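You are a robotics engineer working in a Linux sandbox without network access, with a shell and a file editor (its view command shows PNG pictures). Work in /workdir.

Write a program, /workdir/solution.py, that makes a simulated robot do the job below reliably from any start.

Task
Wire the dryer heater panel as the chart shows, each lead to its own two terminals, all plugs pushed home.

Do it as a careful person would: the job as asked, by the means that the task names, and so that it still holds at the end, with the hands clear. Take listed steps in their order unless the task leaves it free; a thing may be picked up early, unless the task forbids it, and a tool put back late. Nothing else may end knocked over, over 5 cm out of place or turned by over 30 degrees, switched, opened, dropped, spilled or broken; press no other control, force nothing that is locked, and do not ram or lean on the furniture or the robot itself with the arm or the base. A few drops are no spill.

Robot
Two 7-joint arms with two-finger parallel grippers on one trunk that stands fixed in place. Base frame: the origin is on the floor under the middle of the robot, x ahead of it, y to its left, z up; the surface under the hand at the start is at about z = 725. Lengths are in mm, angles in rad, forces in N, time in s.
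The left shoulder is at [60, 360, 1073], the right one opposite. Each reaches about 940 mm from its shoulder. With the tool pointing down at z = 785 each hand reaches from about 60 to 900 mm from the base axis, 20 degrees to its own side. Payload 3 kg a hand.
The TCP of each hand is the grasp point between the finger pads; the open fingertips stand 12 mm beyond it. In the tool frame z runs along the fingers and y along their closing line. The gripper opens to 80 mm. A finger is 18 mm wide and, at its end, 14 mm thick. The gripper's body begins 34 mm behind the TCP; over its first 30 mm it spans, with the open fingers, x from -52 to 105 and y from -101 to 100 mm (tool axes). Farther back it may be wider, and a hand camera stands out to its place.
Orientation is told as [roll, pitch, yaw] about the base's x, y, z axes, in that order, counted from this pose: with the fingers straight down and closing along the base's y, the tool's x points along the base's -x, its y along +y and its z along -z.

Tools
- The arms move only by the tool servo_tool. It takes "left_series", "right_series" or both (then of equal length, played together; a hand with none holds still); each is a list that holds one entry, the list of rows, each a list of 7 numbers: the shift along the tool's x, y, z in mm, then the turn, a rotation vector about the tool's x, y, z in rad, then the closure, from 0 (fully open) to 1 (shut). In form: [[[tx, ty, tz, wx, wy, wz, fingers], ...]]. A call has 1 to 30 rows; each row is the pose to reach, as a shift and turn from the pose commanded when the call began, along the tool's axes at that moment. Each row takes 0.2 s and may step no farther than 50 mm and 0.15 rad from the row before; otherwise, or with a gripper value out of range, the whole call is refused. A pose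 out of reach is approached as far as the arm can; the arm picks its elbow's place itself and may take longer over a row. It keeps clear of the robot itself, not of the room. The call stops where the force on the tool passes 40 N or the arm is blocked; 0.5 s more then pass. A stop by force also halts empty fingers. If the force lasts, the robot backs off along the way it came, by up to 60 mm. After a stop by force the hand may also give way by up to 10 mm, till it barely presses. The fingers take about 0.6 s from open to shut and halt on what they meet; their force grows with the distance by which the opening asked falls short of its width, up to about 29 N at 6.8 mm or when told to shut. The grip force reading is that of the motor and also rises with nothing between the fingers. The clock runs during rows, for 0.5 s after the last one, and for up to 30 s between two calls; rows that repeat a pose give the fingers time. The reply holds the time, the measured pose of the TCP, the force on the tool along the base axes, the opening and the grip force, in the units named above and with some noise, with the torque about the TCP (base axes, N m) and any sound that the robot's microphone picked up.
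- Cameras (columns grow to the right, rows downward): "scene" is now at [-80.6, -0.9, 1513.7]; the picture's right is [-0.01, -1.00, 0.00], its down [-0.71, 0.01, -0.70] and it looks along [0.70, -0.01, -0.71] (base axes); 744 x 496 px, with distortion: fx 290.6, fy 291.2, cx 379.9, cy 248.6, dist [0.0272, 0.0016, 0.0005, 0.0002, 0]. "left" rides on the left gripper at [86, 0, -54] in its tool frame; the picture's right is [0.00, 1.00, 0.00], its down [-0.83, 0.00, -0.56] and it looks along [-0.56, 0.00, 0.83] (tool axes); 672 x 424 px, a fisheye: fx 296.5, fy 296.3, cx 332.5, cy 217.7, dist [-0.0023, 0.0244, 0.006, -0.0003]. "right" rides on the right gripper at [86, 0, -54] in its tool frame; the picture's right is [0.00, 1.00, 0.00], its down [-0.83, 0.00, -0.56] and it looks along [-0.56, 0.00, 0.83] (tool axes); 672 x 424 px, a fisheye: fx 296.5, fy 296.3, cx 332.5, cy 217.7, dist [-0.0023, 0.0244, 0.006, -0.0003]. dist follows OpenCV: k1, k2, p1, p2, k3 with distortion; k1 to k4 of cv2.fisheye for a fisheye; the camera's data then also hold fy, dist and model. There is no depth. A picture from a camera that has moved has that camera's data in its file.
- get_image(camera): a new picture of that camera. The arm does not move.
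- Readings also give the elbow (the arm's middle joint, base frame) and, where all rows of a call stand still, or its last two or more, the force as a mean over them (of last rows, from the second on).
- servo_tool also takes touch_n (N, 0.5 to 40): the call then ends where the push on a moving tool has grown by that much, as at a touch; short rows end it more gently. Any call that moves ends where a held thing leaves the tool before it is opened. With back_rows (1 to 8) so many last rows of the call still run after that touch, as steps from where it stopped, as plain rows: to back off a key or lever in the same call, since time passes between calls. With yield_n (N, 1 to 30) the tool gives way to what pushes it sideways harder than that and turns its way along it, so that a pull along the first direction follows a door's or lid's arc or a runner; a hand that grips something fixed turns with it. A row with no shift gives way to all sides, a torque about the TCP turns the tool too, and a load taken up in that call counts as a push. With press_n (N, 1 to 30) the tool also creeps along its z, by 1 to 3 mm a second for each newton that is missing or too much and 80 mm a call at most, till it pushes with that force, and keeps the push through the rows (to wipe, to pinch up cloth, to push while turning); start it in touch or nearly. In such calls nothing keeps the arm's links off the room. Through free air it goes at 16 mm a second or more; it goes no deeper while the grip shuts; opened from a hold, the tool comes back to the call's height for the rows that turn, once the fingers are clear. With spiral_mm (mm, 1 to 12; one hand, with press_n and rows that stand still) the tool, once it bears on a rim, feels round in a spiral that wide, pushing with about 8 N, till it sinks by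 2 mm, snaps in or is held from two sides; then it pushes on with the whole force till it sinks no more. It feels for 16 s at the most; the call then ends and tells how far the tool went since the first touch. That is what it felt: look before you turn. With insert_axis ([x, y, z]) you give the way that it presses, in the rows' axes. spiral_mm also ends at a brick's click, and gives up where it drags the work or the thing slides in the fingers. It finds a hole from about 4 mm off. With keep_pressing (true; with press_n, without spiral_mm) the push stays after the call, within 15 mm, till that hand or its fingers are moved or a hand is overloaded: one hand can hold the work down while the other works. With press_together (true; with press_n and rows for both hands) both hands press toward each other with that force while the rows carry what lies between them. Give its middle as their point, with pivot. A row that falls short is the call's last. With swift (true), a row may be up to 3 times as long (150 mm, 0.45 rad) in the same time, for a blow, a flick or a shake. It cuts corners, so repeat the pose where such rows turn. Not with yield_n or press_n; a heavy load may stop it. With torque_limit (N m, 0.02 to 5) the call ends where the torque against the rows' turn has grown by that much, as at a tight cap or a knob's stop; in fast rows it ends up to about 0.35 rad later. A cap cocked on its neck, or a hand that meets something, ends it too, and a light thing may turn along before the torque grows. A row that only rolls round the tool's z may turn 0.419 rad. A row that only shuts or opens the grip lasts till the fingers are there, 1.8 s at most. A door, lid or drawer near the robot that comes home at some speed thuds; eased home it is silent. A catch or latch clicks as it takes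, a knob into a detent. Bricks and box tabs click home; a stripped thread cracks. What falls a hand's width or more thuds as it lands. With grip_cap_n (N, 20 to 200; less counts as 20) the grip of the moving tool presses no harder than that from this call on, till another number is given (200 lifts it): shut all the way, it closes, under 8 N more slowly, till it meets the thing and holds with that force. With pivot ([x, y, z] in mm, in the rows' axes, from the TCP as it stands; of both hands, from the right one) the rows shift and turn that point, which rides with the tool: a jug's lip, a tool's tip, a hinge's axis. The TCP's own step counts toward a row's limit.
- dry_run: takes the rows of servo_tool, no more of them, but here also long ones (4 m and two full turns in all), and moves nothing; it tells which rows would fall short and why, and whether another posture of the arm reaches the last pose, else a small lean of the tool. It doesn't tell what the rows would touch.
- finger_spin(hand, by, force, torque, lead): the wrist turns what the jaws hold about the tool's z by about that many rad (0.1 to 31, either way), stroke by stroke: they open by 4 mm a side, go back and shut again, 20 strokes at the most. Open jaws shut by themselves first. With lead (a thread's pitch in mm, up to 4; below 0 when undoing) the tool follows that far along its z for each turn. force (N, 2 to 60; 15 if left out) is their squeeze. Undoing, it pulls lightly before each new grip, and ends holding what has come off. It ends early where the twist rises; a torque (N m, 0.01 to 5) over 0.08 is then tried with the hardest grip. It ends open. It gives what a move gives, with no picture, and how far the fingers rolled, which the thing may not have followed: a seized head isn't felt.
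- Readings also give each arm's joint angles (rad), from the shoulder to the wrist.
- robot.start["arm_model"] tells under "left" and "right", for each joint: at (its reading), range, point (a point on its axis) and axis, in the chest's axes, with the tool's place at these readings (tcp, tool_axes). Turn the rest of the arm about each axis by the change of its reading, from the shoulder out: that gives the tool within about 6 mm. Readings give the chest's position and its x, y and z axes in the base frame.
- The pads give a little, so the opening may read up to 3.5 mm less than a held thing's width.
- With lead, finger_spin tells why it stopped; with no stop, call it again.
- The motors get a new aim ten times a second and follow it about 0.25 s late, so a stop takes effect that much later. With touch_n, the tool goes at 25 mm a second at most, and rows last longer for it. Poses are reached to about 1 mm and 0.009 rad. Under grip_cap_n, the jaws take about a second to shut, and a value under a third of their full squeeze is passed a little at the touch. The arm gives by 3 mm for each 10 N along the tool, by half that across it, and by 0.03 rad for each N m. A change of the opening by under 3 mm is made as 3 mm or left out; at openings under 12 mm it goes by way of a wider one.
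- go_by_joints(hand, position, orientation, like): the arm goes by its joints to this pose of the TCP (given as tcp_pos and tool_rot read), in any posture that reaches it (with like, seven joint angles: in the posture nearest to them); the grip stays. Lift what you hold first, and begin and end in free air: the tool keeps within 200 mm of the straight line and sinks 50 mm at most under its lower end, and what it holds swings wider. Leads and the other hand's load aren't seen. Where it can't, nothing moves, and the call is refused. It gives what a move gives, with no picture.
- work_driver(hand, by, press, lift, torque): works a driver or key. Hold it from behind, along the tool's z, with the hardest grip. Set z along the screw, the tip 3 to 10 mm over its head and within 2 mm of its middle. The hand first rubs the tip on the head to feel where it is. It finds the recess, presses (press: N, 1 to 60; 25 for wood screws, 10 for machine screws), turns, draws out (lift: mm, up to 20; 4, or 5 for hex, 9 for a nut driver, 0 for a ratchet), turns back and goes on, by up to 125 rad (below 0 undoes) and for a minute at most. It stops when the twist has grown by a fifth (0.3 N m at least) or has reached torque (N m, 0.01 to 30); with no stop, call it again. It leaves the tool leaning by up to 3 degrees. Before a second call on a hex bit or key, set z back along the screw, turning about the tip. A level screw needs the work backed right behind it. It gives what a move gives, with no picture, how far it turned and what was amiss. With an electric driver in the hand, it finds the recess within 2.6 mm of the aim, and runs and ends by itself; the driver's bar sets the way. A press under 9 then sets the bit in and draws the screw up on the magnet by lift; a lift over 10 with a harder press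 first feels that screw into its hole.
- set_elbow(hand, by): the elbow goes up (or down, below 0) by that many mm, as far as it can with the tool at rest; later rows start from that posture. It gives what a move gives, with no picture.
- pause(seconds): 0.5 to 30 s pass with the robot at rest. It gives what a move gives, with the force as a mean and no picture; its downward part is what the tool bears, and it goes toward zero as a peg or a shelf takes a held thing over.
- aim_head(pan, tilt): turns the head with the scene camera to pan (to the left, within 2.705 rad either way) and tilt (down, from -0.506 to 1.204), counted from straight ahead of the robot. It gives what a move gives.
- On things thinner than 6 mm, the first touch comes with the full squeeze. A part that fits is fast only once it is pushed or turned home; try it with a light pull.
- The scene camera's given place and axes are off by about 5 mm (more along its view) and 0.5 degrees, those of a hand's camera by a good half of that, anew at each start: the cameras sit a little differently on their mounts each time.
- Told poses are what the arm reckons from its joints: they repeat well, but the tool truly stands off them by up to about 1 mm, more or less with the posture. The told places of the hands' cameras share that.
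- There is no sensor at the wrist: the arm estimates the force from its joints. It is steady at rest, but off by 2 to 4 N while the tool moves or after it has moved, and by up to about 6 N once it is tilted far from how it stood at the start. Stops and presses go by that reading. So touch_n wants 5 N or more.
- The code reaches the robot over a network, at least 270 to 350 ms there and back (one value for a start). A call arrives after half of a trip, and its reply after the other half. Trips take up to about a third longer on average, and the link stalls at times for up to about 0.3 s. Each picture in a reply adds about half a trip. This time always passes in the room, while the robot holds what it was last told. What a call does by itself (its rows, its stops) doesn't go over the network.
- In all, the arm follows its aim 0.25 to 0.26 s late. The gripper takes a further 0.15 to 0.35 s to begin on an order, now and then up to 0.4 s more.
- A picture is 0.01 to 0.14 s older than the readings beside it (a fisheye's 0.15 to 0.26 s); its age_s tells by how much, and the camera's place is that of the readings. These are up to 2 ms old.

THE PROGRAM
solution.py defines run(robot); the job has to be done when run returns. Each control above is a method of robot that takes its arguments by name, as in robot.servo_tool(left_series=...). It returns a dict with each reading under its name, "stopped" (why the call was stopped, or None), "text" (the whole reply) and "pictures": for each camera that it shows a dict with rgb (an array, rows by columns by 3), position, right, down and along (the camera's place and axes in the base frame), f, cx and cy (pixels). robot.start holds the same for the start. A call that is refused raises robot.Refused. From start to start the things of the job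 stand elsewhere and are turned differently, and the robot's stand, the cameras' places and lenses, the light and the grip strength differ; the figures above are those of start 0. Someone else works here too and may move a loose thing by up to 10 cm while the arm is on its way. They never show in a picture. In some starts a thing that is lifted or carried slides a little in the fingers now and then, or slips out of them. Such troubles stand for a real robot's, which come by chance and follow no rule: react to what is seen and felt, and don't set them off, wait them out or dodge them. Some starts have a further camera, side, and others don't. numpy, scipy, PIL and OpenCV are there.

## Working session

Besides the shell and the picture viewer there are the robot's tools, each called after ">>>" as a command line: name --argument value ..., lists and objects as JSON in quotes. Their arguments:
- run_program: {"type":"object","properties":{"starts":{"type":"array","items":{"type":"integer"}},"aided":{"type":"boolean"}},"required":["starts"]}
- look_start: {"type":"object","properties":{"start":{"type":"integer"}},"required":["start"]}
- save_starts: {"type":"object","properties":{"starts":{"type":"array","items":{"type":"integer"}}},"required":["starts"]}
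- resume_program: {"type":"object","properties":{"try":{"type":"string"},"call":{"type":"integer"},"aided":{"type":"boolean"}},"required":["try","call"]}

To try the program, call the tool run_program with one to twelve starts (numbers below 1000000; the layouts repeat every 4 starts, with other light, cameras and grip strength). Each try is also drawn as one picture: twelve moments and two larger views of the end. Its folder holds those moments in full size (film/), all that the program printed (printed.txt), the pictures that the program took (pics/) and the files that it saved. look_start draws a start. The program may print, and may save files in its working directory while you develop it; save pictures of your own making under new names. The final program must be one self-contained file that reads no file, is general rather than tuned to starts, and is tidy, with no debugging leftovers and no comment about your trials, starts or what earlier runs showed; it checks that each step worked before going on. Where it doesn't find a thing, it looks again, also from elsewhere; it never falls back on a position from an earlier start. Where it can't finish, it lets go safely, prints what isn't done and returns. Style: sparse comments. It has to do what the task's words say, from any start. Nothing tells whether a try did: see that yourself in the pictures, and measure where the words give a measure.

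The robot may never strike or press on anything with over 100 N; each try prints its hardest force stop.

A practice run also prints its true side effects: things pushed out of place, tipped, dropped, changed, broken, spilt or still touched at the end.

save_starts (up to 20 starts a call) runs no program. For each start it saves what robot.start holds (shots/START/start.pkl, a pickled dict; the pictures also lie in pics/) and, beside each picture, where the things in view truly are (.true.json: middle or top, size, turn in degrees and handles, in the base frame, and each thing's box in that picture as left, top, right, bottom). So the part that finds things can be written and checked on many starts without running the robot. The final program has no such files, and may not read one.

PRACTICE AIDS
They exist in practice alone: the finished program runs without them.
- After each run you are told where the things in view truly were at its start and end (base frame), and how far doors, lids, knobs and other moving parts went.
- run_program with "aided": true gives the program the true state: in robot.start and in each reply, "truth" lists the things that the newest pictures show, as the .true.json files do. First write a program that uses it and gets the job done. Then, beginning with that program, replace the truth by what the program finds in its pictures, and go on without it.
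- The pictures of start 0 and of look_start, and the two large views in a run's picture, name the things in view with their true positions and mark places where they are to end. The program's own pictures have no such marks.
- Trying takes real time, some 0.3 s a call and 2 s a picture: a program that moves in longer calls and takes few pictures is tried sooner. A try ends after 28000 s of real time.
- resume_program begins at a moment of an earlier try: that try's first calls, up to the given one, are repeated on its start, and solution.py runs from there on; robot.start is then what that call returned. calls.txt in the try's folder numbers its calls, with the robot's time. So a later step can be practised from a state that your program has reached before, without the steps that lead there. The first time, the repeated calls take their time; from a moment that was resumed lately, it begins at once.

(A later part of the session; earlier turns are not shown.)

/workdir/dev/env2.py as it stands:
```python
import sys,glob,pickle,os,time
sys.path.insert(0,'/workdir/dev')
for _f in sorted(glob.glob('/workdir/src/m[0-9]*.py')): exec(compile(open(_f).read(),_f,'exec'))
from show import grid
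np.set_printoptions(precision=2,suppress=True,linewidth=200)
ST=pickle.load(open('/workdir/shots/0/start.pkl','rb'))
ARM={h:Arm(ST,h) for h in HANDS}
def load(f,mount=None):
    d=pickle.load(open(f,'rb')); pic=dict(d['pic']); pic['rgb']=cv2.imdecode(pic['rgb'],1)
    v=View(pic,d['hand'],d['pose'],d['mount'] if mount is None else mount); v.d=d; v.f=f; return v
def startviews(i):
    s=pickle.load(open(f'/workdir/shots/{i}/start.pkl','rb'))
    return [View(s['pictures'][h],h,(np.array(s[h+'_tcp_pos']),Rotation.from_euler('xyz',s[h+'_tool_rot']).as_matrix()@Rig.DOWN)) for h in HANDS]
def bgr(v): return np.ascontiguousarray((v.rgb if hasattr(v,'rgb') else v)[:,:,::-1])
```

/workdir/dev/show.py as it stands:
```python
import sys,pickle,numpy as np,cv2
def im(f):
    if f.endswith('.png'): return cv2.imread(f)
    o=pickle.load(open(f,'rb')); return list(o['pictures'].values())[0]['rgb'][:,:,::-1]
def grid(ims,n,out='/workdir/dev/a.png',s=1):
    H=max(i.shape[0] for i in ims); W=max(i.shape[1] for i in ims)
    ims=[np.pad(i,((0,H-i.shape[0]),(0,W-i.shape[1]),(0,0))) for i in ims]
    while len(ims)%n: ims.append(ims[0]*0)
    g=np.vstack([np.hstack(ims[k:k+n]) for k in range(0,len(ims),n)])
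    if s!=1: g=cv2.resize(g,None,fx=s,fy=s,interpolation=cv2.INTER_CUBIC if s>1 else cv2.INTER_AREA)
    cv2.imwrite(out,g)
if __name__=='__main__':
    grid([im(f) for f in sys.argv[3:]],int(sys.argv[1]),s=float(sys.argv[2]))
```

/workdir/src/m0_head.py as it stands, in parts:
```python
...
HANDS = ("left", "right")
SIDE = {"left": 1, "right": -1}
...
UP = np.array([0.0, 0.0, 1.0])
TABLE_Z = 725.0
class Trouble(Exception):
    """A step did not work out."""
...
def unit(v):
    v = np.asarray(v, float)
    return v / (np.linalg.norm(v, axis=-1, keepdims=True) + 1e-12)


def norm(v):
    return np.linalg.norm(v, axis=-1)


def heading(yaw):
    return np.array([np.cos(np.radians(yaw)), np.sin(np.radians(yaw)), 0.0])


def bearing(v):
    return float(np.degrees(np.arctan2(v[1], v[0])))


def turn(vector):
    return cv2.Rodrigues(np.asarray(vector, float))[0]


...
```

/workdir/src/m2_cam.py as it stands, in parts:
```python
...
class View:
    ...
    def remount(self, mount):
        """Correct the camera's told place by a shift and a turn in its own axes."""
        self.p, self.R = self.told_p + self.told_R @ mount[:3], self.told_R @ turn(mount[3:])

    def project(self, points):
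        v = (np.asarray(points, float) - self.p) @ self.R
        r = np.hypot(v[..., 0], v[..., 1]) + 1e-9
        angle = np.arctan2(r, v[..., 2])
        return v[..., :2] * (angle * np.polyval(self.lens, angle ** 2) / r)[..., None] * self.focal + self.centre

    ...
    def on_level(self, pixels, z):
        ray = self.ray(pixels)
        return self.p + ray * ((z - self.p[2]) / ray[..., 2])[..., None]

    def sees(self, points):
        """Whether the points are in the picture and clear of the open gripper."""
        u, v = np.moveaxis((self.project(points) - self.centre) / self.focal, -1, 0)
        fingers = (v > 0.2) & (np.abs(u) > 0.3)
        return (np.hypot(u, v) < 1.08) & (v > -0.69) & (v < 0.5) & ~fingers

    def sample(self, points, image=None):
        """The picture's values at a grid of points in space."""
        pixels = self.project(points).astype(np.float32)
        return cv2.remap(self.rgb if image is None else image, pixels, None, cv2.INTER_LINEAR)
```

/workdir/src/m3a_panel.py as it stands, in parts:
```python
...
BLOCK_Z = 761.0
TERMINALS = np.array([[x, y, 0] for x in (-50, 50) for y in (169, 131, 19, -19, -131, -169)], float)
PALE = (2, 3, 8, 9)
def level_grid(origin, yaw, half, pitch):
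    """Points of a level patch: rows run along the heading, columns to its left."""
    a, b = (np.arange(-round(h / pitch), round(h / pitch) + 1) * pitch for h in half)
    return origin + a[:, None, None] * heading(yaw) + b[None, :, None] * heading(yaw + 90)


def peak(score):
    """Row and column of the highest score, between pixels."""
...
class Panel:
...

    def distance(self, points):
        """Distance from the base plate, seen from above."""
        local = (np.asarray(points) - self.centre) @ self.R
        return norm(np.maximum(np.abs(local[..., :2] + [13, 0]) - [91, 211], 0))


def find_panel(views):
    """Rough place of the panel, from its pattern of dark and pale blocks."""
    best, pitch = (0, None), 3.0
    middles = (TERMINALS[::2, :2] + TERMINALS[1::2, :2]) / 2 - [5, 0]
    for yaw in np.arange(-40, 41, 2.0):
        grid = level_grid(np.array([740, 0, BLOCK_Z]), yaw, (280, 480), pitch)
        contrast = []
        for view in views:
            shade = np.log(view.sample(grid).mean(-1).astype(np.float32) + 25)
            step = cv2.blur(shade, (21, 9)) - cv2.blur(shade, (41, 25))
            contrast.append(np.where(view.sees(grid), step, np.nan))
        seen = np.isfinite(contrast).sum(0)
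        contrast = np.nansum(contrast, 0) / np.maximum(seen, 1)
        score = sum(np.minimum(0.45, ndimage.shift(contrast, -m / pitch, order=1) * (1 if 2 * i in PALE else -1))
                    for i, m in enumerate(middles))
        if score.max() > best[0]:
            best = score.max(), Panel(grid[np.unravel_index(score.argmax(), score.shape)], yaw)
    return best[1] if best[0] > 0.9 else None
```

View /workdir/dev/a.png

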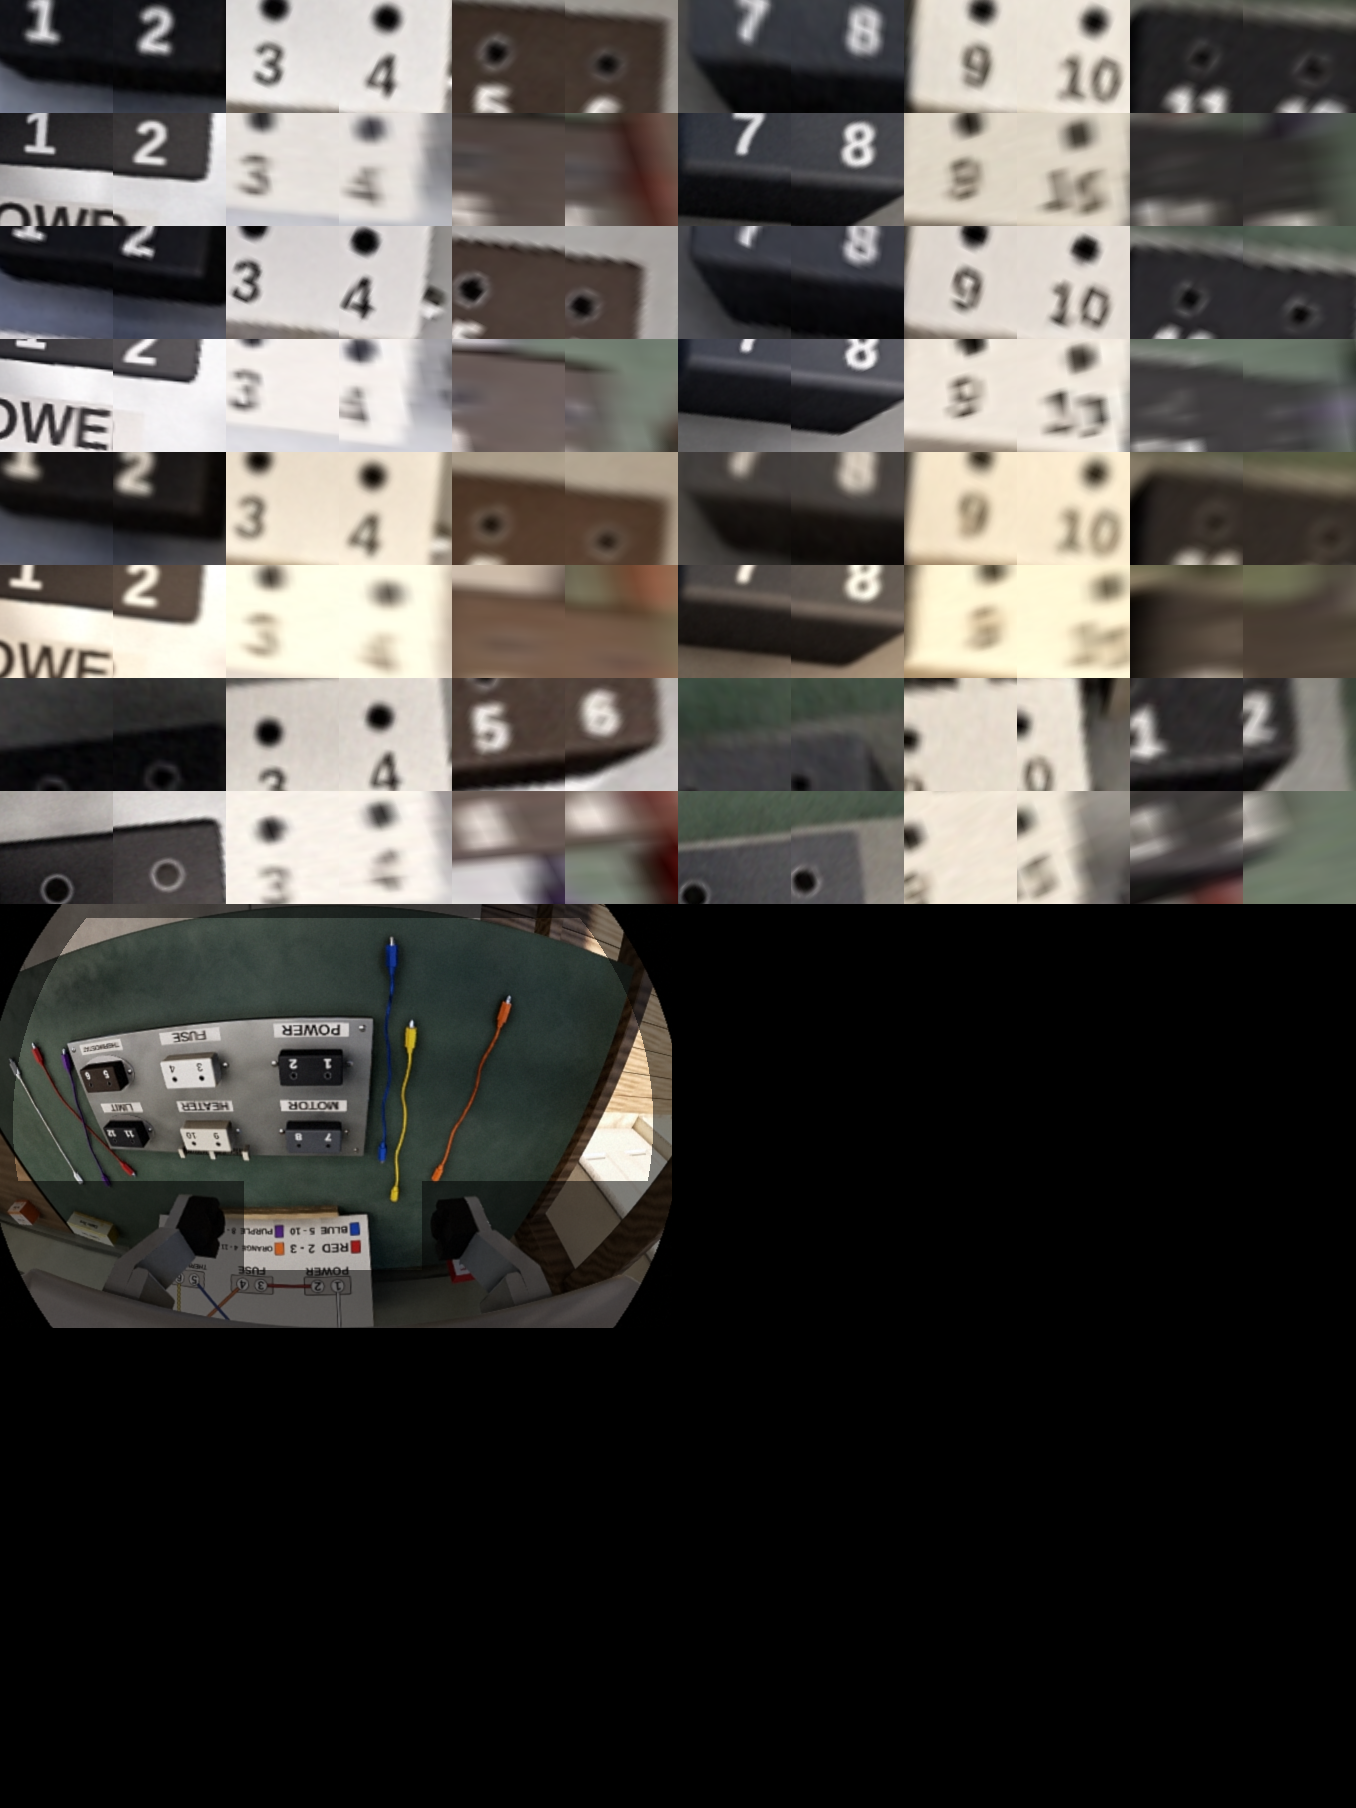

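```bash
cd /workdir; python3 - <<'E'
s=open('/workdir/src/m3a_panel.py').read()
s=s.replace('''sum(np.minimum(0.45, ndimage.shift(contrast, -m / pitch, order=1) * (1 if 2 * i in PALE else -1))
                    for i, m in enumerate(middles))''','''sum(np.tanh(ndimage.shift(contrast, -m / pitch, order=1) * (2 if 2 * i in PALE else -1.2))
                    for i, m in enumerate(middles))''').replace("if best[0] > 0.9","if best[0] > 1.8").replace("- [5, 0]","- [9, 0]")
s+='''def hole_scores(view, grid, pitch, pale):
    """How much each point of the grid looks like the middle of a terminal's hole."""
    reach = round(6.5 / pitch)
    r = np.hypot(*np.mgrid[-reach:reach + 1, -reach:reach + 1]) * pitch
    shape = np.clip(r - 2.4, 0, 1) if pale else np.exp(-(r - 3.6) ** 2 / 1.2) - 0.35 * (r < 2.8)
    patch = np.pad(view.sample(grid).mean(-1).astype(np.float32), reach, "edge")
    return cv2.matchTemplate(patch, shape.astype(np.float32), cv2.TM_CCOEFF_NORMED)


def match_terminals(view, rough):
    """The panel's place to a millimetre or two, from its pattern of holes."""
    pitch, best = 0.7, (0, None)
    grid = level_grid(rough.centre, rough.yaw, (130, 230), pitch)
    maps = [ndimage.maximum_filter(hole_scores(view, grid, pitch, pale) * view.sees(grid), 4) for pale in (0, 1)]
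    middle, reach = np.array(grid.shape[:2]) // 2, 48
    for yaw in np.arange(-9, 9.1, 0.5):
        spots = np.round(middle + (TERMINALS @ turn(UP * np.radians(yaw)).T)[:, :2] / pitch).astype(int)
        score = sum(maps[i in PALE][r - reach:r + reach + 1, c - reach:c + reach + 1] ** 2
                    for i, (r, c) in enumerate(spots))
        if score.max() > best[0]:
            at = np.round(middle + peak(cv2.blur(score, (3, 3))) - reach).astype(int)
            best = score.max(), Panel(grid[tuple(at)], rough.yaw + yaw)
    return best[1] if best[0] > 4 else None


def sight_holes(view, panel, reach):
    """(terminal, pixel) of each hole that the view shows well."""
    found, pitch = [], 0.25
    for i, socket in enumerate(panel.sockets):
        sight = view.p - socket
        if not view.sees(socket) or sight[2] < 0.4 * norm(sight) or norm(sight) ** 2 / sight[2] > 520:
            continue
        score = hole_scores(view, level_grid(socket, 0, (reach + 7,) * 2, pitch), pitch, i in PALE)[28:-28, 28:-28]
        shift = peak(score) * pitch - reach
        if score.max() > 0.6 and np.abs(shift).max() < reach - pitch:
            found.append((i, view.project(socket + np.r_[shift, 0])))
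    return found


def calibrate(views, panel):
    """Fit the panel's place and the true mounts of both cameras to the holes seen."""
    prior = np.tile([1 / 3, 1 / 3, 1 / 4, 150, 150, 150], 2)
    x = np.r_[panel.centre, panel.yaw, np.zeros(12 + 3 * len(views))]

    def apply(x):
        mounts = dict(zip(HANDS, x[4:16].reshape(2, 6)))
        for view in views:
            view.remount(mounts[view.hand])
        return Panel(x[:3], x[3]), mounts

    def errors(x):
        sockets, slack = apply(x)[0].sockets, x[16:].reshape(-1, 3)
        misses = [(view.project(sockets[i] + s) - pixel) / 0.4
                  for view, holes, s in zip(views, sightings, slack) for i, pixel in holes]
        return np.r_[np.ravel(misses), x[4:16] * prior, x[16:] / 0.4, (x[2] - BLOCK_Z) / 3]

    for reach in (7, 2.5):
        sightings = [sight_holes(view, apply(x)[0], reach) for view in views]
        if any(sum(len(s) for v, s in zip(views, sightings) if v.hand == h) < 12 for h in HANDS):
            raise Trouble("too few terminals seen")
        x = optimize.least_squares(errors, x, loss="soft_l1", f_scale=2.0, x_scale="jac").x
    calibrate.info = (x, errors(x), sightings)
    return apply(x)


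'''
open('/workdir/src/m3a_panel.py','w').write(s)
E
cat > dev/t3.py <<'E'
exec(open('/workdir/dev/env2.py').read())
res=[]
for k in (0,4,1,5,9,13,2,6,14,18,3,7):
    t=time.time(); P=find_panel(startviews(k))
    V=[load(f) for f in sorted(glob.glob(f'runs/012_start{k}/v*_s[0-3].pkl'))]
    Q=match_terminals(V[0],P)
    F,M=calibrate(V,Q); x,e,S=calibrate.info; n=sum(map(len,S))
    print(k,P.centre[:2],P.yaw,Q.centre[:2],Q.yaw,'|',F.centre,round(F.yaw,2),[len(s) for s in S],'rms px %.2f max %.1f'%(np.sqrt(np.mean(e[:2*n]**2))*.4,np.abs(e[:2*n]).max()*.4),'slack %.2f'%np.abs(x[16:]).max(),round(time.time()-t,1))
    print('    ',*[np.r_[M[h][:3],np.degrees(M[h][3:])] for h in HANDS])
    for v,s in zip(V,S):
        for i,px in s: res.append((i,*(v.on_level(px,F.centre[2])-F.sockets[i])[:2]))
    pickle.dump((F.centre,F.yaw,M),open(f'dev/cal{k}.pkl','wb'))
res=np.array(res)
for i in range(12): r=res[res[:,0]==i]; print(i+1,len(r),np.median(r[:,1:],0),r[:,1:].std(0))
E
python3 dev/t3.py
```

```text
0 [731.92  29.51] 4.0 [736.91  28.45] -0.5 | [739.22  29.46 762.39] -0.15 [8, 4, 11, 8, 10, 4, 10, 6] rms px 0.09 max 0.2 slack 0.57 1.8
     [ 2.62  1.13 -0.36 -0.29 -0.13 -0.23] [ 2.35  3.81 -1.27 -0.11 -0.05  0.14]
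4 [738.12  17.9 ] 6.0 [738.19  30.58] 0.0 | [740.49  28.85 761.46] 0.03 [9, 4, 10, 8, 9, 4, 10, 6] rms px 0.09 max 0.2 slack 0.50 1.7
     [0.86 1.91 5.37 0.08 0.01 0.19] [ 1.92 -0.42 -3.88  0.2   0.49 -0.  ]
1 [736.86  27.48] -6.0 [739.86  29.28] 0.5 | [740.2   29.16 761.12] -0.08 [9, 5, 11, 8, 9, 4, 10, 6] rms px 0.08 max 0.2 slack 0.28 1.6
     [-0.18  1.05 -1.51 -0.04  0.04  0.29] [-1.98 -0.04  1.96 -0.05  0.07  0.01]
5 [733.88  29.52] 6.0 [741.47  31.02] 0.0 | [740.58  30.74 762.05] 0.07 [9, 4, 10, 8, 9, 4, 10, 6] rms px 0.08 max 0.4 slack 0.37 1.6
     [-1.91  0.4   2.41  0.12  0.39 -0.13] [ 2.14 -2.17 -3.83 -0.42 -0.01 -0.1 ]
9 [737.7   32.92] 4.0 [742.08  30.42] 0.0 | [740.07  28.39 761.59] -0.27 [9, 4, 11, 8, 9, 4, 10, 6] rms px 0.21 max 0.9 slack 0.79 1.6
     [-0.79 -1.02  2.52 -0.07 -0.11  0.15] [ 0.94 -1.67 -1.22 -0.36  0.   -0.02]
13 [739.53  24.18] -6.0 [739.78  33.31] -0.5 | [740.83  29.18 761.58] 0.16 [9, 5, 10, 8, 9, 4, 10, 6] rms px 0.10 max 0.4 slack 0.63 1.7
     [-3.47  1.84 -1.73 -0.12  0.06 -0.25] [  1.89  -0.42 -13.13  -0.07   0.43  -0.23]
2 [734.19  26.54] 6.0 [739.54  29.21] -0.5 | [740.52  29.19 761.36] -0.12 [8, 4, 10, 8, 9, 4, 10, 7] rms px 0.09 max 0.2 slack 0.52 1.7
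     [-0.32 -0.67 -2.68 -0.29  0.1  -0.02] [-0.26  2.87 -3.83 -0.27  0.17  0.1 ]Traceback (most recent call last):
  File "/workdir/dev/t3.py", line 7, in <module>
    F,M=calibrate(V,Q); x,e,S=calibrate.info; n=sum(map(len,S))
        ~~~~~~~~~^^^^^
  File "/workdir/src/m3a_panel.py", line 116, in calibrate
    raise Trouble("too few terminals seen")
Trouble: too few terminals seen
```

```bash
cd /workdir; cat > dev/t4.py <<'E'
exec(open('/workdir/dev/env2.py').read())
k=6
P=find_panel(startviews(k))
V=[load(f) for f in sorted(glob.glob(f'runs/012_start{k}/v*_s[0-3].pkl'))]
Q=match_terminals(V[0],P); print(P.centre,Q.centre,Q.yaw)
print([len(sight_holes(v,Q,7)) for v in V])
rows=[np.hstack([bgr(v.sample(level_grid(s,Q.yaw,(14,14),.3)))[::-1,::-1] for s in Q.sockets]) for v in V]
grid([np.vstack(rows)],1)
E
python3 dev/t4.py
```

```text
[730.9   29.21 761.  ] [742.95  28.36 761.  ] -0.5
[8, 4, 10, 7, 0, 1, 4, 2]
```

View /workdir/dev/a.png

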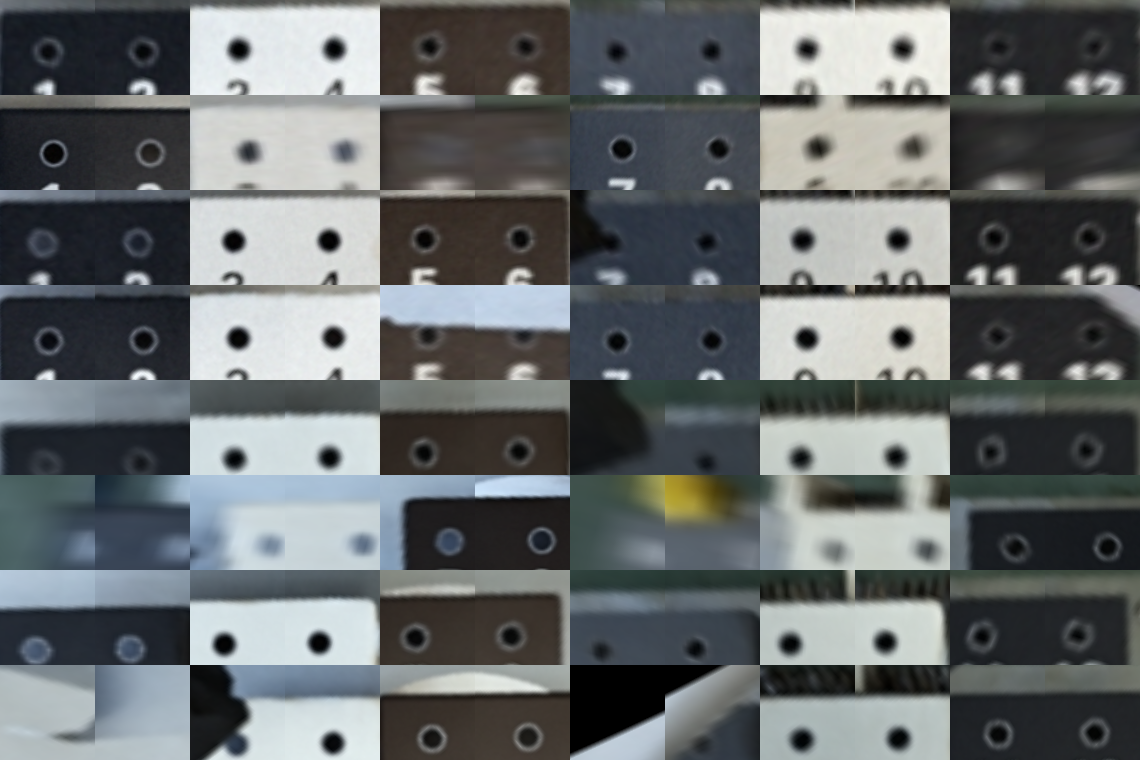

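```bash
cd /workdir; python3 - <<'E'
s=open('/workdir/src/m3a_panel.py').read()
a=s.index('def sight_holes'); b=s.index('def calibrate')
s=s[:a]+'''def sight_holes(view, panel, reach):
    """(terminal, pixel) of each hole that the view shows well, within `reach` of where it is expected."""
    pitch, scores = 0.25, {}
    for i, socket in enumerate(panel.sockets):
        sight = view.p - socket
        if view.sees(socket) and sight[2] > 0.4 * norm(sight) and norm(sight) ** 2 / sight[2] < 520:
            grid = level_grid(socket, 0, (reach + 7,) * 2, pitch)
            scores[i] = hole_scores(view, grid, pitch, i in PALE)[28:-28, 28:-28]
    if not scores:
        return []
    common = peak(sum(cv2.blur(ndimage.maximum_filter(s, 15), (7, 7)) ** 2 for s in scores.values()))
    found, cells = [], np.moveaxis(np.indices((round(2 * reach / pitch) + 1,) * 2), 0, -1)
    for i, score in scores.items():
        score = np.where(norm(cells - common) * pitch < 4.5, score, 0)
        at = peak(score)
        if score.max() > 0.6 and norm(at - common) * pitch < 4:
            found.append((i, view.project(panel.sockets[i] + np.r_[at * pitch - reach, 0])))
    return found


'''+s[b:]
s=s.replace("for reach in (7, 2.5)","for reach in (20, 3)").replace("[1 / 3, 1 / 3, 1 / 4, 150, 150, 150]","[1 / 3, 1 / 3, 1 / 7, 150, 150, 150]")
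open('/workdir/src/m3a_panel.py','w').write(s)
E
python3 dev/t3.py
```

```text
0 [731.92  29.51] 4.0 [736.91  28.45] -0.5 | [739.22  29.46 762.41] -0.15 [8, 4, 11, 8, 10, 4, 10, 6] rms px 0.09 max 0.2 slack 0.58 2.0
     [ 2.62  1.15 -0.38 -0.29 -0.13 -0.23] [ 2.34  3.83 -1.29 -0.11 -0.05  0.14]
4 [738.12  17.9 ] 6.0 [738.19  30.58] 0.0 | [740.49  28.85 761.45] 0.03 [9, 4, 10, 8, 9, 4, 10, 6] rms px 0.09 max 0.2 slack 0.51 2.1
     [0.87 1.9  5.39 0.08 0.01 0.19] [ 1.92 -0.43 -3.88  0.2   0.48  0.  ]
1 [736.86  27.48] -6.0 [739.86  29.28] 0.5 | [740.2   29.16 761.12] -0.08 [9, 5, 11, 8, 9, 4, 10, 6] rms px 0.08 max 0.2 slack 0.28 1.8
     [-0.18  1.05 -1.51 -0.04  0.04  0.29] [-1.98 -0.04  1.97 -0.06  0.07  0.01]
5 [733.88  29.52] 6.0 [741.47  31.02] 0.0 | [740.58  30.73 762.06] 0.07 [9, 4, 10, 8, 9, 4, 10, 6] rms px 0.08 max 0.4 slack 0.37 1.8
     [-1.91  0.41  2.41  0.12  0.39 -0.13] [ 2.14 -2.17 -3.85 -0.42 -0.01 -0.1 ]
9 [737.7   32.92] 4.0 [742.08  30.42] 0.0 | [740.07  28.39 761.57] -0.27 [9, 4, 11, 8, 9, 4, 10, 6] rms px 0.21 max 0.9 slack 0.80 1.8
     [-0.79 -1.03  2.54 -0.07 -0.11  0.15] [ 0.94 -1.68 -1.21 -0.36  0.   -0.02]
13 [739.53  24.18] -6.0 [739.78  33.31] -0.5 | [740.83  29.18 761.68] 0.15 [9, 5, 10, 8, 9, 4, 10, 6] rms px 0.10 max 0.4 slack 0.65 1.9
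     [-3.46  1.89 -1.82 -0.12  0.06 -0.25] [  1.87  -0.35 -13.24  -0.06   0.43  -0.23]
2 [734.19  26.54] 6.0 [739.54  29.21] -0.5 | [740.52  29.19 761.42] -0.12 [8, 4, 10, 8, 9, 4, 10, 7] rms px 0.09 max 0.2 slack 0.52 1.9
     [-0.31 -0.63 -2.73 -0.29  0.1  -0.02] [-0.25  2.9  -3.88 -0.27  0.17  0.1 ]
6 [730.9   29.21] 6.0 [742.95  28.36] -0.5 | [739.85  29.05 761.61] -0.17 [8, 4, 10, 7, 9, 3, 8, 6] rms px 0.08 max 0.3 slack 0.43 1.8
     [-0.41 -1.42 -1.17  0.05  0.1  -0.05] [-2.51  5.34  2.62  0.13 -0.01  0.34]
14 [739.53  33.13] 6.0 [740.85  33.98] 0.0 | [740.04  30.83 762.05] 0.1 [9, 4, 10, 7, 9, 4, 11, 6] rms px 0.08 max 0.2 slack 0.45 1.8
     [-2.47 -0.67  2.65  0.    0.06  0.34] [ 2.25  0.72  1.07 -0.03  0.26 -0.18]
18 [736.86  29.84] 6.0 [742.73  27.64] -0.5 | [739.5   30.4  763.26] -0.11 [8, 5, 11, 8, 9, 4, 10, 6] rms px 0.11 max 0.3 slack 0.89 1.9
     [ 1.89 -2.36 -2.6  -0.   -0.09 -0.09] [-1.56 -0.67 -4.71 -0.03 -0.01  0.02]
3 [739.85  30.15] 6.0 [742.41  32.53] 0.5 | [740.95  28.95 761.74] 0.06 [9, 5, 11, 8, 9, 4, 11, 6] rms px 0.10 max 0.4 slack 0.57 1.8
     [-2.56  1.51  3.37  0.42  0.06  0.37] [ 3.07 -2.26  3.08 -0.06  0.14 -0.03]
7 [734.51  23.55] 6.0 [739.09  26.85] 0.0 | [740.11  29.68 763.03] 0.03 [8, 5, 10, 8, 9, 4, 10, 6] rms px 0.09 max 0.3 slack 0.83 2.0
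     [ 2.51  0.32 -1.23 -0.24  0.07  0.33] [ 1.12 -0.14 -0.64 -0.17  0.15  0.02]
1 60 [-0.04  0.03] [0.41 0.3 ]
2 71 [0.01 0.02] [0.37 0.31]
3 72 [ 0.01 -0.03] [0.36 0.39]
4 72 [ 0.03 -0.  ] [0.37 0.3 ]
5 71 [0.01 0.03] [0.38 0.34]
6 72 [-0.01  0.04] [0.38 0.32]
7 24 [0.11 0.07] [0.37 0.38]
8 22 [0.04 0.17] [0.43 0.4 ]
9 61 [-0.05  0.01] [0.4  0.31]
10 72 [-0.05 -0.01] [0.4  0.29]
11 67 [-0.02 -0.1 ] [0.4  0.32]
12 60 [ 0.   -0.05] [0.4  0.31]
```

```bash
cd /workdir; cat > dev/t4.py <<'E'
exec(open('/workdir/dev/env2.py').read())
import collections
D=collections.defaultdict(list); ims=[]
for k in (0,4,1,5,9,13,2,6,14,18,3,7):
    c,y,M=pickle.load(open(f'dev/cal{k}.pkl','rb'))
    for f in sorted(glob.glob(f'runs/012_start{k}/v*_leads.pkl')):
        v=load(f); v.remount(M[v.hand]); s=SIDE[v.hand]
        g=level_grid(np.array([720,s*330,728.]),0,(240,160),1.5); im=v.sample(g); ims.append(bgr(im)[::-1,::-1])
        B=np.median(im.reshape(-1,3),0)
        D['table'].append(np.r_[B,B])
        for t in v.d['truth']:
            if 'plug' in t['name'] and v.sees(t['centre']) and t['centre'][1]*s>0 and t['centre'][0]<700:
                p=v.sample(level_grid(np.array(t['centre'])+[0,0,2],t['yaw'],(6,2),1)).reshape(-1,3).mean(0); D[t['name']].append(np.r_[p,B])
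def hue(c): return np.degrees(np.arctan2(np.sqrt(3)*(c[:,1]-c[:,2]),2*c[:,0]-c[:,1]-c[:,2]))
T=np.array(D['table'])[:,:3]; Tm=np.exp(np.log(T/T[:,1:2]).mean(0)); print('table',Tm, (T/T[:,1:2]).min(0),(T/T[:,1:2]).max(0),T[:,1].min(),T[:,1].max())
for n,a in D.items():
    a=np.array(a); c=a[:,:3]; w=c/a[:,3:]*Tm
    print(n,len(a),c.mean(0),'hue',hue(c).min().round(),hue(c).max().round(),'sat',(1-c.min(1)/c.max(1)).min().round(2),'| wb',w.mean(0),w.std(0),hue(w).min().round(),hue(w).max().round(),(1-w.min(1)/w.max(1)).min().round(2),(1-w.min(1)/w.max(1)).max().round(2))
grid(ims,8)
E
python3 dev/t4.py
```

```text
table [0.88 1.   0.83] [0.78 1.   0.75] [0.99 1.   0.95] 60.0 107.0
table 24 [77.12 86.62 71.62] hue 62.0 168.0 sat 0.12 | wb [0.88 1.   0.83] [0. 0. 0.] 101.0 101.0 0.17 0.17
orange plug 12 [224.52 113.6   39.16] hue 22.0 25.0 sat 0.76 | wb [2.89 1.42 0.47] [0.21 0.07 0.07] 20.0 26.0 0.8 0.87
yellow plug 12 [231.08 213.84  87.89] hue 50.0 59.0 sat 0.49 | wb [2.99 2.69 1.07] [0.25 0.15 0.15] 46.0 59.0 0.54 0.75
blue plug 12 [ 50.17  83.01 170.48] hue -137.0 -132.0 sat 0.6 | wb [0.66 1.05 2.1 ] [0.2  0.15 0.16] -137.0 -131.0 0.53 0.82
red plug 12 [212.05  59.17  48.33] hue 2.0 4.0 sat 0.72 | wb [2.23 0.63 0.53] [0.17 0.04 0.04] 3.0 4.0 0.71 0.8
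purple plug 12 [120.94  58.21 151.92] hue -94.0 -66.0 sat 0.6 | wb [1.26 0.63 1.67] [0.05 0.04 0.08] -85.0 -81.0 0.58 0.66
```

View /workdir/dev/a.png

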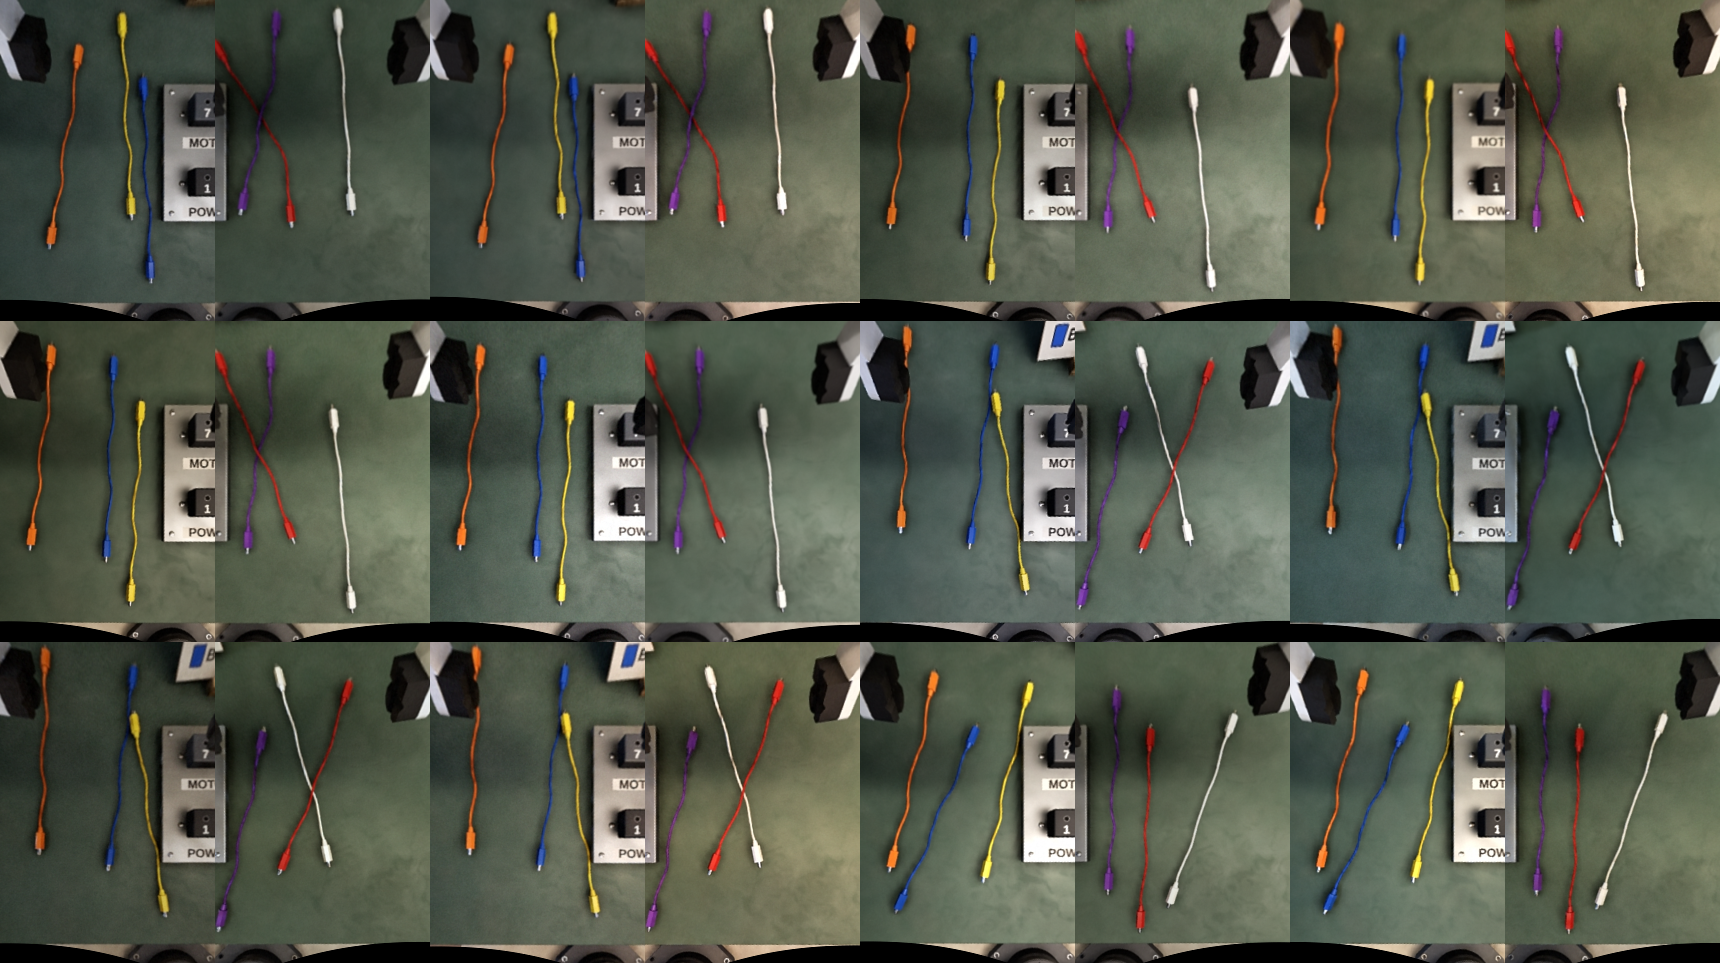

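```bash
cd /workdir; cat > src/m3b_leads.py <<'E'
# -------------------------------------------------------------------- leads

HUES = {"red": (-14, 9), "orange": (9, 30), "yellow": (30, 62), "blue": (-155, -108), "purple": (-108, -55)}
COLOURS = (*HUES, "white")
CORD = 230.0


def colour_mask(ratio, colour):
    """Where a picture, divided by the colour of its ground, shows this colour."""
    r, g, b = np.moveaxis(ratio, -1, 0)
    high, low = ratio.max(-1), ratio.min(-1)
    if colour == "white":
        return (low > 1.4) & (low > 0.72 * high)
    hue = np.degrees(np.arctan2(np.sqrt(3) * (g - b), 2 * r - g - b))
    return (hue > HUES[colour][0]) & (hue <= HUES[colour][1]) & (low < 0.64 * high) & (high - low > 0.45)


class Lead:
    """A lead as it lies: its middle line, from end to end, and its width along it."""

    STEP = 3.0

    def __init__(self, points):
        near = cKDTree(points).sparse_distance_matrix(cKDTree(points), 14, output_type="coo_matrix").tocsr()
        end = np.argmax(csgraph.dijkstra(near, indices=0))
        bins = (csgraph.dijkstra(near, indices=end) / self.STEP).astype(int)
        count = np.bincount(bins)
        filled, steps = np.flatnonzero(count), np.arange(len(count))
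        self.line = np.column_stack([np.interp(steps, filled, np.bincount(bins, c)[filled] / count[filled])
                                     for c in points.T])
        self.width, self.points, self.bins = count / self.STEP, points, bins
        self.length = len(count) * self.STEP

    def holds(self):
        """Places to take it by: (point, yaw of the lead, whether it is a plug, distance from the end)."""
        found, last = [], len(self.line) - 1
        for order in (np.arange(last + 1), np.arange(last, -1, -1)):
            bulk = np.convolve(self.width[order[:14]], np.ones(8) / 8, "valid")
            first = int(np.argmax(bulk))
            if not 8 < bulk[first] < 18:
                continue
            body = self.points[np.isin(self.bins, order[first:first + 8])].mean(0)
            whole = self.points[np.isin(self.bins, order[first:first + 14])]
            along = np.linalg.svd(whole - whole.mean(0), full_matrices=False)[2][0]
            found.append((body, bearing(along), True, 0.0))
            for i in range(first + 16, min(first + 32, last - 3), 2):
                if 1 < self.width[order[i - 3:i + 4]].min():
                    along = self.line[order[i + 3]] - self.line[order[i - 3]]
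                    found.append((self.line[order[i]], bearing(along), False, (i - first - 4) * self.STEP))
        return found


class TableTop:
    """A view laid flat on the table, a millimetre to the pixel."""

    def __init__(self, view, panel, middle, half):
        self.grid = level_grid(np.r_[middle[:2], TABLE_Z + 3], 0, half, 1.0)
        flat = view.sample(self.grid)
        rough = cv2.medianBlur(flat[::2, ::2].copy(), 25)
        ground = cv2.resize(rough, flat.shape[1::-1]).astype(np.float32) + 2
        self.ratio = (flat + np.float32(2)) / ground
        self.seen = view.sees(self.grid)
        through = view.p + (self.grid - view.p) * (view.p[2] - BLOCK_Z) / (view.p[2] - TABLE_Z)
        self.bare = (panel.distance(self.grid) > 4) & (panel.distance(through, 28) > 0)

    def lead(self, colour, shortest=110):
        mask = colour_mask(self.ratio, colour) & self.seen & (self.bare | (colour != "white"))
        _, labels, stats, _ = cv2.connectedComponentsWithStats(mask.astype(np.uint8))
        mask &= (stats[:, cv2.CC_STAT_AREA] > (60 if colour == "white" else 14))[labels]
        points = self.grid[mask][:, :2]
        if not 100 < len(points) < 15000:
            return None
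        pairs = cKDTree(points).query_pairs(13.9, output_type="ndarray")
        links = sparse.coo_matrix((np.ones(len(pairs)), pairs.T), (len(points),) * 2)
        groups = csgraph.connected_components(links, directed=False)[1]
        leads = [Lead(points[groups == g]) for g in np.flatnonzero(np.bincount(groups) > 250)]
        leads = [lead for lead in leads if shortest < lead.length < 380
                 and np.percentile(lead.width, 35) < 7.5 and lead.holds()]
        return max(leads, key=lambda lead: lead.length, default=None)

    def clutter(self, lead):
        """Points on the table that are taken by something else than this lead."""
        taken = np.any([colour_mask(self.ratio, c) for c in COLOURS], 0) & self.seen & self.bare
        points = self.grid[cv2.blur(taken.astype(np.float32), (3, 3)) > 0.6][:, :2]
        own = np.r_[lead.points, *(a + np.outer([3, 6, 9], unit(a - b)) for a, b in lead.line[[[0, 8], [-1, -9]]])]
        return points[cKDTree(own).query(points)[0] > 3.5]


E
python3 - <<'E'
s=open('/workdir/src/m3a_panel.py').read()
s=s.replace('''    def distance(self, points):
        """Distance from the base plate, seen from above."""''','''    def distance(self, points, inset=0):
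        """Distance from the base plate, seen from above."""''').replace("- [91, 211], 0))","- [91 - inset / 2, 211 - inset], 0))")
open('/workdir/src/m3a_panel.py','w').write(s)
E
cat > dev/t4.py <<'E'
exec(open('/workdir/dev/env2.py').read())
ims=[]
for k in (0,4,1,5,9,13,2,6,14,18,3,7):
    c,y,M=pickle.load(open(f'dev/cal{k}.pkl','rb')); P=Panel(c,y); out=[]
    for f in sorted(glob.glob(f'runs/012_start{k}/v*_leads.pkl')):
        v=load(f); v.remount(M[v.hand]); s=SIDE[v.hand]; t=time.time()
        T=TableTop(v,P,[730,s*300],(250,260)); im=bgr(v.sample(T.grid)); o=T.grid[0,0,:2]
        im[~T.seen|~T.bare]//=2
        for col in COLOURS:
            L=T.lead(col)
            if L is None: continue
            cv2.polylines(im,[np.round(L.line-o)[:,::-1].astype(np.int32)],0,(0,0,0),1)
            es=[]
            for p,yaw,plug,d in L.holds():
                a=p-o; n=heading(yaw+90)[:2]*(12 if plug else 4)
                cv2.line(im,tuple(np.round(a-n)[::-1].astype(int)),tuple(np.round(a+n)[::-1].astype(int)),(255,255,0),1)
                tr=[t for t in v.d['truth'] if t['name']==col+' plug' and norm(t['centre'][:2]-p)<30]
                if plug and tr and p[0]<700: es.append(np.r_[p-tr[0]['centre'][:2],(yaw-tr[0]['yaw']+90)%180-90].round(0))
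            out.append(f'{col[:3]} {L.length:.0f} {es[0] if es else ""}')
            cl=T.clutter(L)
        im[tuple(np.round(cl-o).astype(int).T)]=(255,0,255)
        ims.append(im[::-1,::-1])
    print(k,*out,round(time.time()-t,1))
grid(ims[::3],4,s=.9)
E
python3 dev/t4.py
```

```text
0 ora 306 [-1.  1. -5.] yel 285 [ 0. -1. -5.] blu 303 [-2. -1. -7.] red 306 [ 1.  1. -1.] pur 279 [ 0.  1. 11.] whi 300  0.9
4 ora 306 [-1. -2. -3.] yel 279 [ 1. -2. -6.] blu 303 [-1. -2. -6.] red 306 [ 1. -1. -1.] pur 270 [ 3. -1. 11.] whi 294  0.8
1 ora 192 [ 1. -0. -5.] yel 303 [-0. -1. -5.] blu 303 [ 1. -2. -5.] red 291 [ 1. -1.  7.] pur 294 [ 2. -0. -9.] whi 309  0.8
5 yel 306 [-1.  0. -4.] blu 306 [-0. -0. -5.] red 294 [1. 1. 7.] pur 297 [ 1.  2. -9.] whi 312  0.8
9 ora 186 [ 2. -0. -5.] yel 306 [ 1. -1. -4.] blu 303 [-0. -2. -5.] red 291 [ 2. -1.  7.] pur 294 [ 1. -0. -9.] whi 315  0.8
13 ora 192 [ 1.  0. -4.] yel 303 [ 1. -2. -4.] blu 303 [ 2. -2. -5.] red 297 [ 1. -1.  7.] pur 297 [ 2. -1. -9.] whi 312  0.8
2 ora 162 [ 3.  0. -5.] yel 303 [-0. -1. -5.] blu 294 [ 2. -1. -6.] red 303 [ 1. -1.  1.] pur 303 [ 1. -0. -5.] whi 306  0.8
6 ora 159 [ 2.  0. -6.] yel 303 [-1. -1. -5.] blu 291 [ 1.  0. -6.] red 306 [-1. -1.  0.] pur 303 [-2.  0. -6.] whi 303  0.8
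14 ora 162 [ 3.  1. -1.] yel 306 [ 0. -0. -5.] blu 288 [ 1.  1. -6.] red 306 [-0.  1.  0.] pur 303 [-1.  2. -6.] whi 297  0.8
18 ora 159 [ 1.  1. -5.] yel 306 [-2. -2. -5.] blu 288 [-0. -0. -6.] red 306 [-0.  0.  1.] pur 303 [-2.  1. -5.] whi 300  0.9
3 ora 303 [ 2. -1. -4.] yel 303 [ 1. -1. -5.] blu 303 [-1. -1. -6.] red 306 [ 1. -1. -5.] pur 303 [ 2. -0. -5.] whi 294  0.8
7 ora 309 [ 2.  0. -4.] yel 306 [ 1. -1. -5.] blu 306 [ 0.  0. -6.] red 306 [-2.  0. -5.] pur 306 [-1.  1. -6.] whi 300  0.8
```

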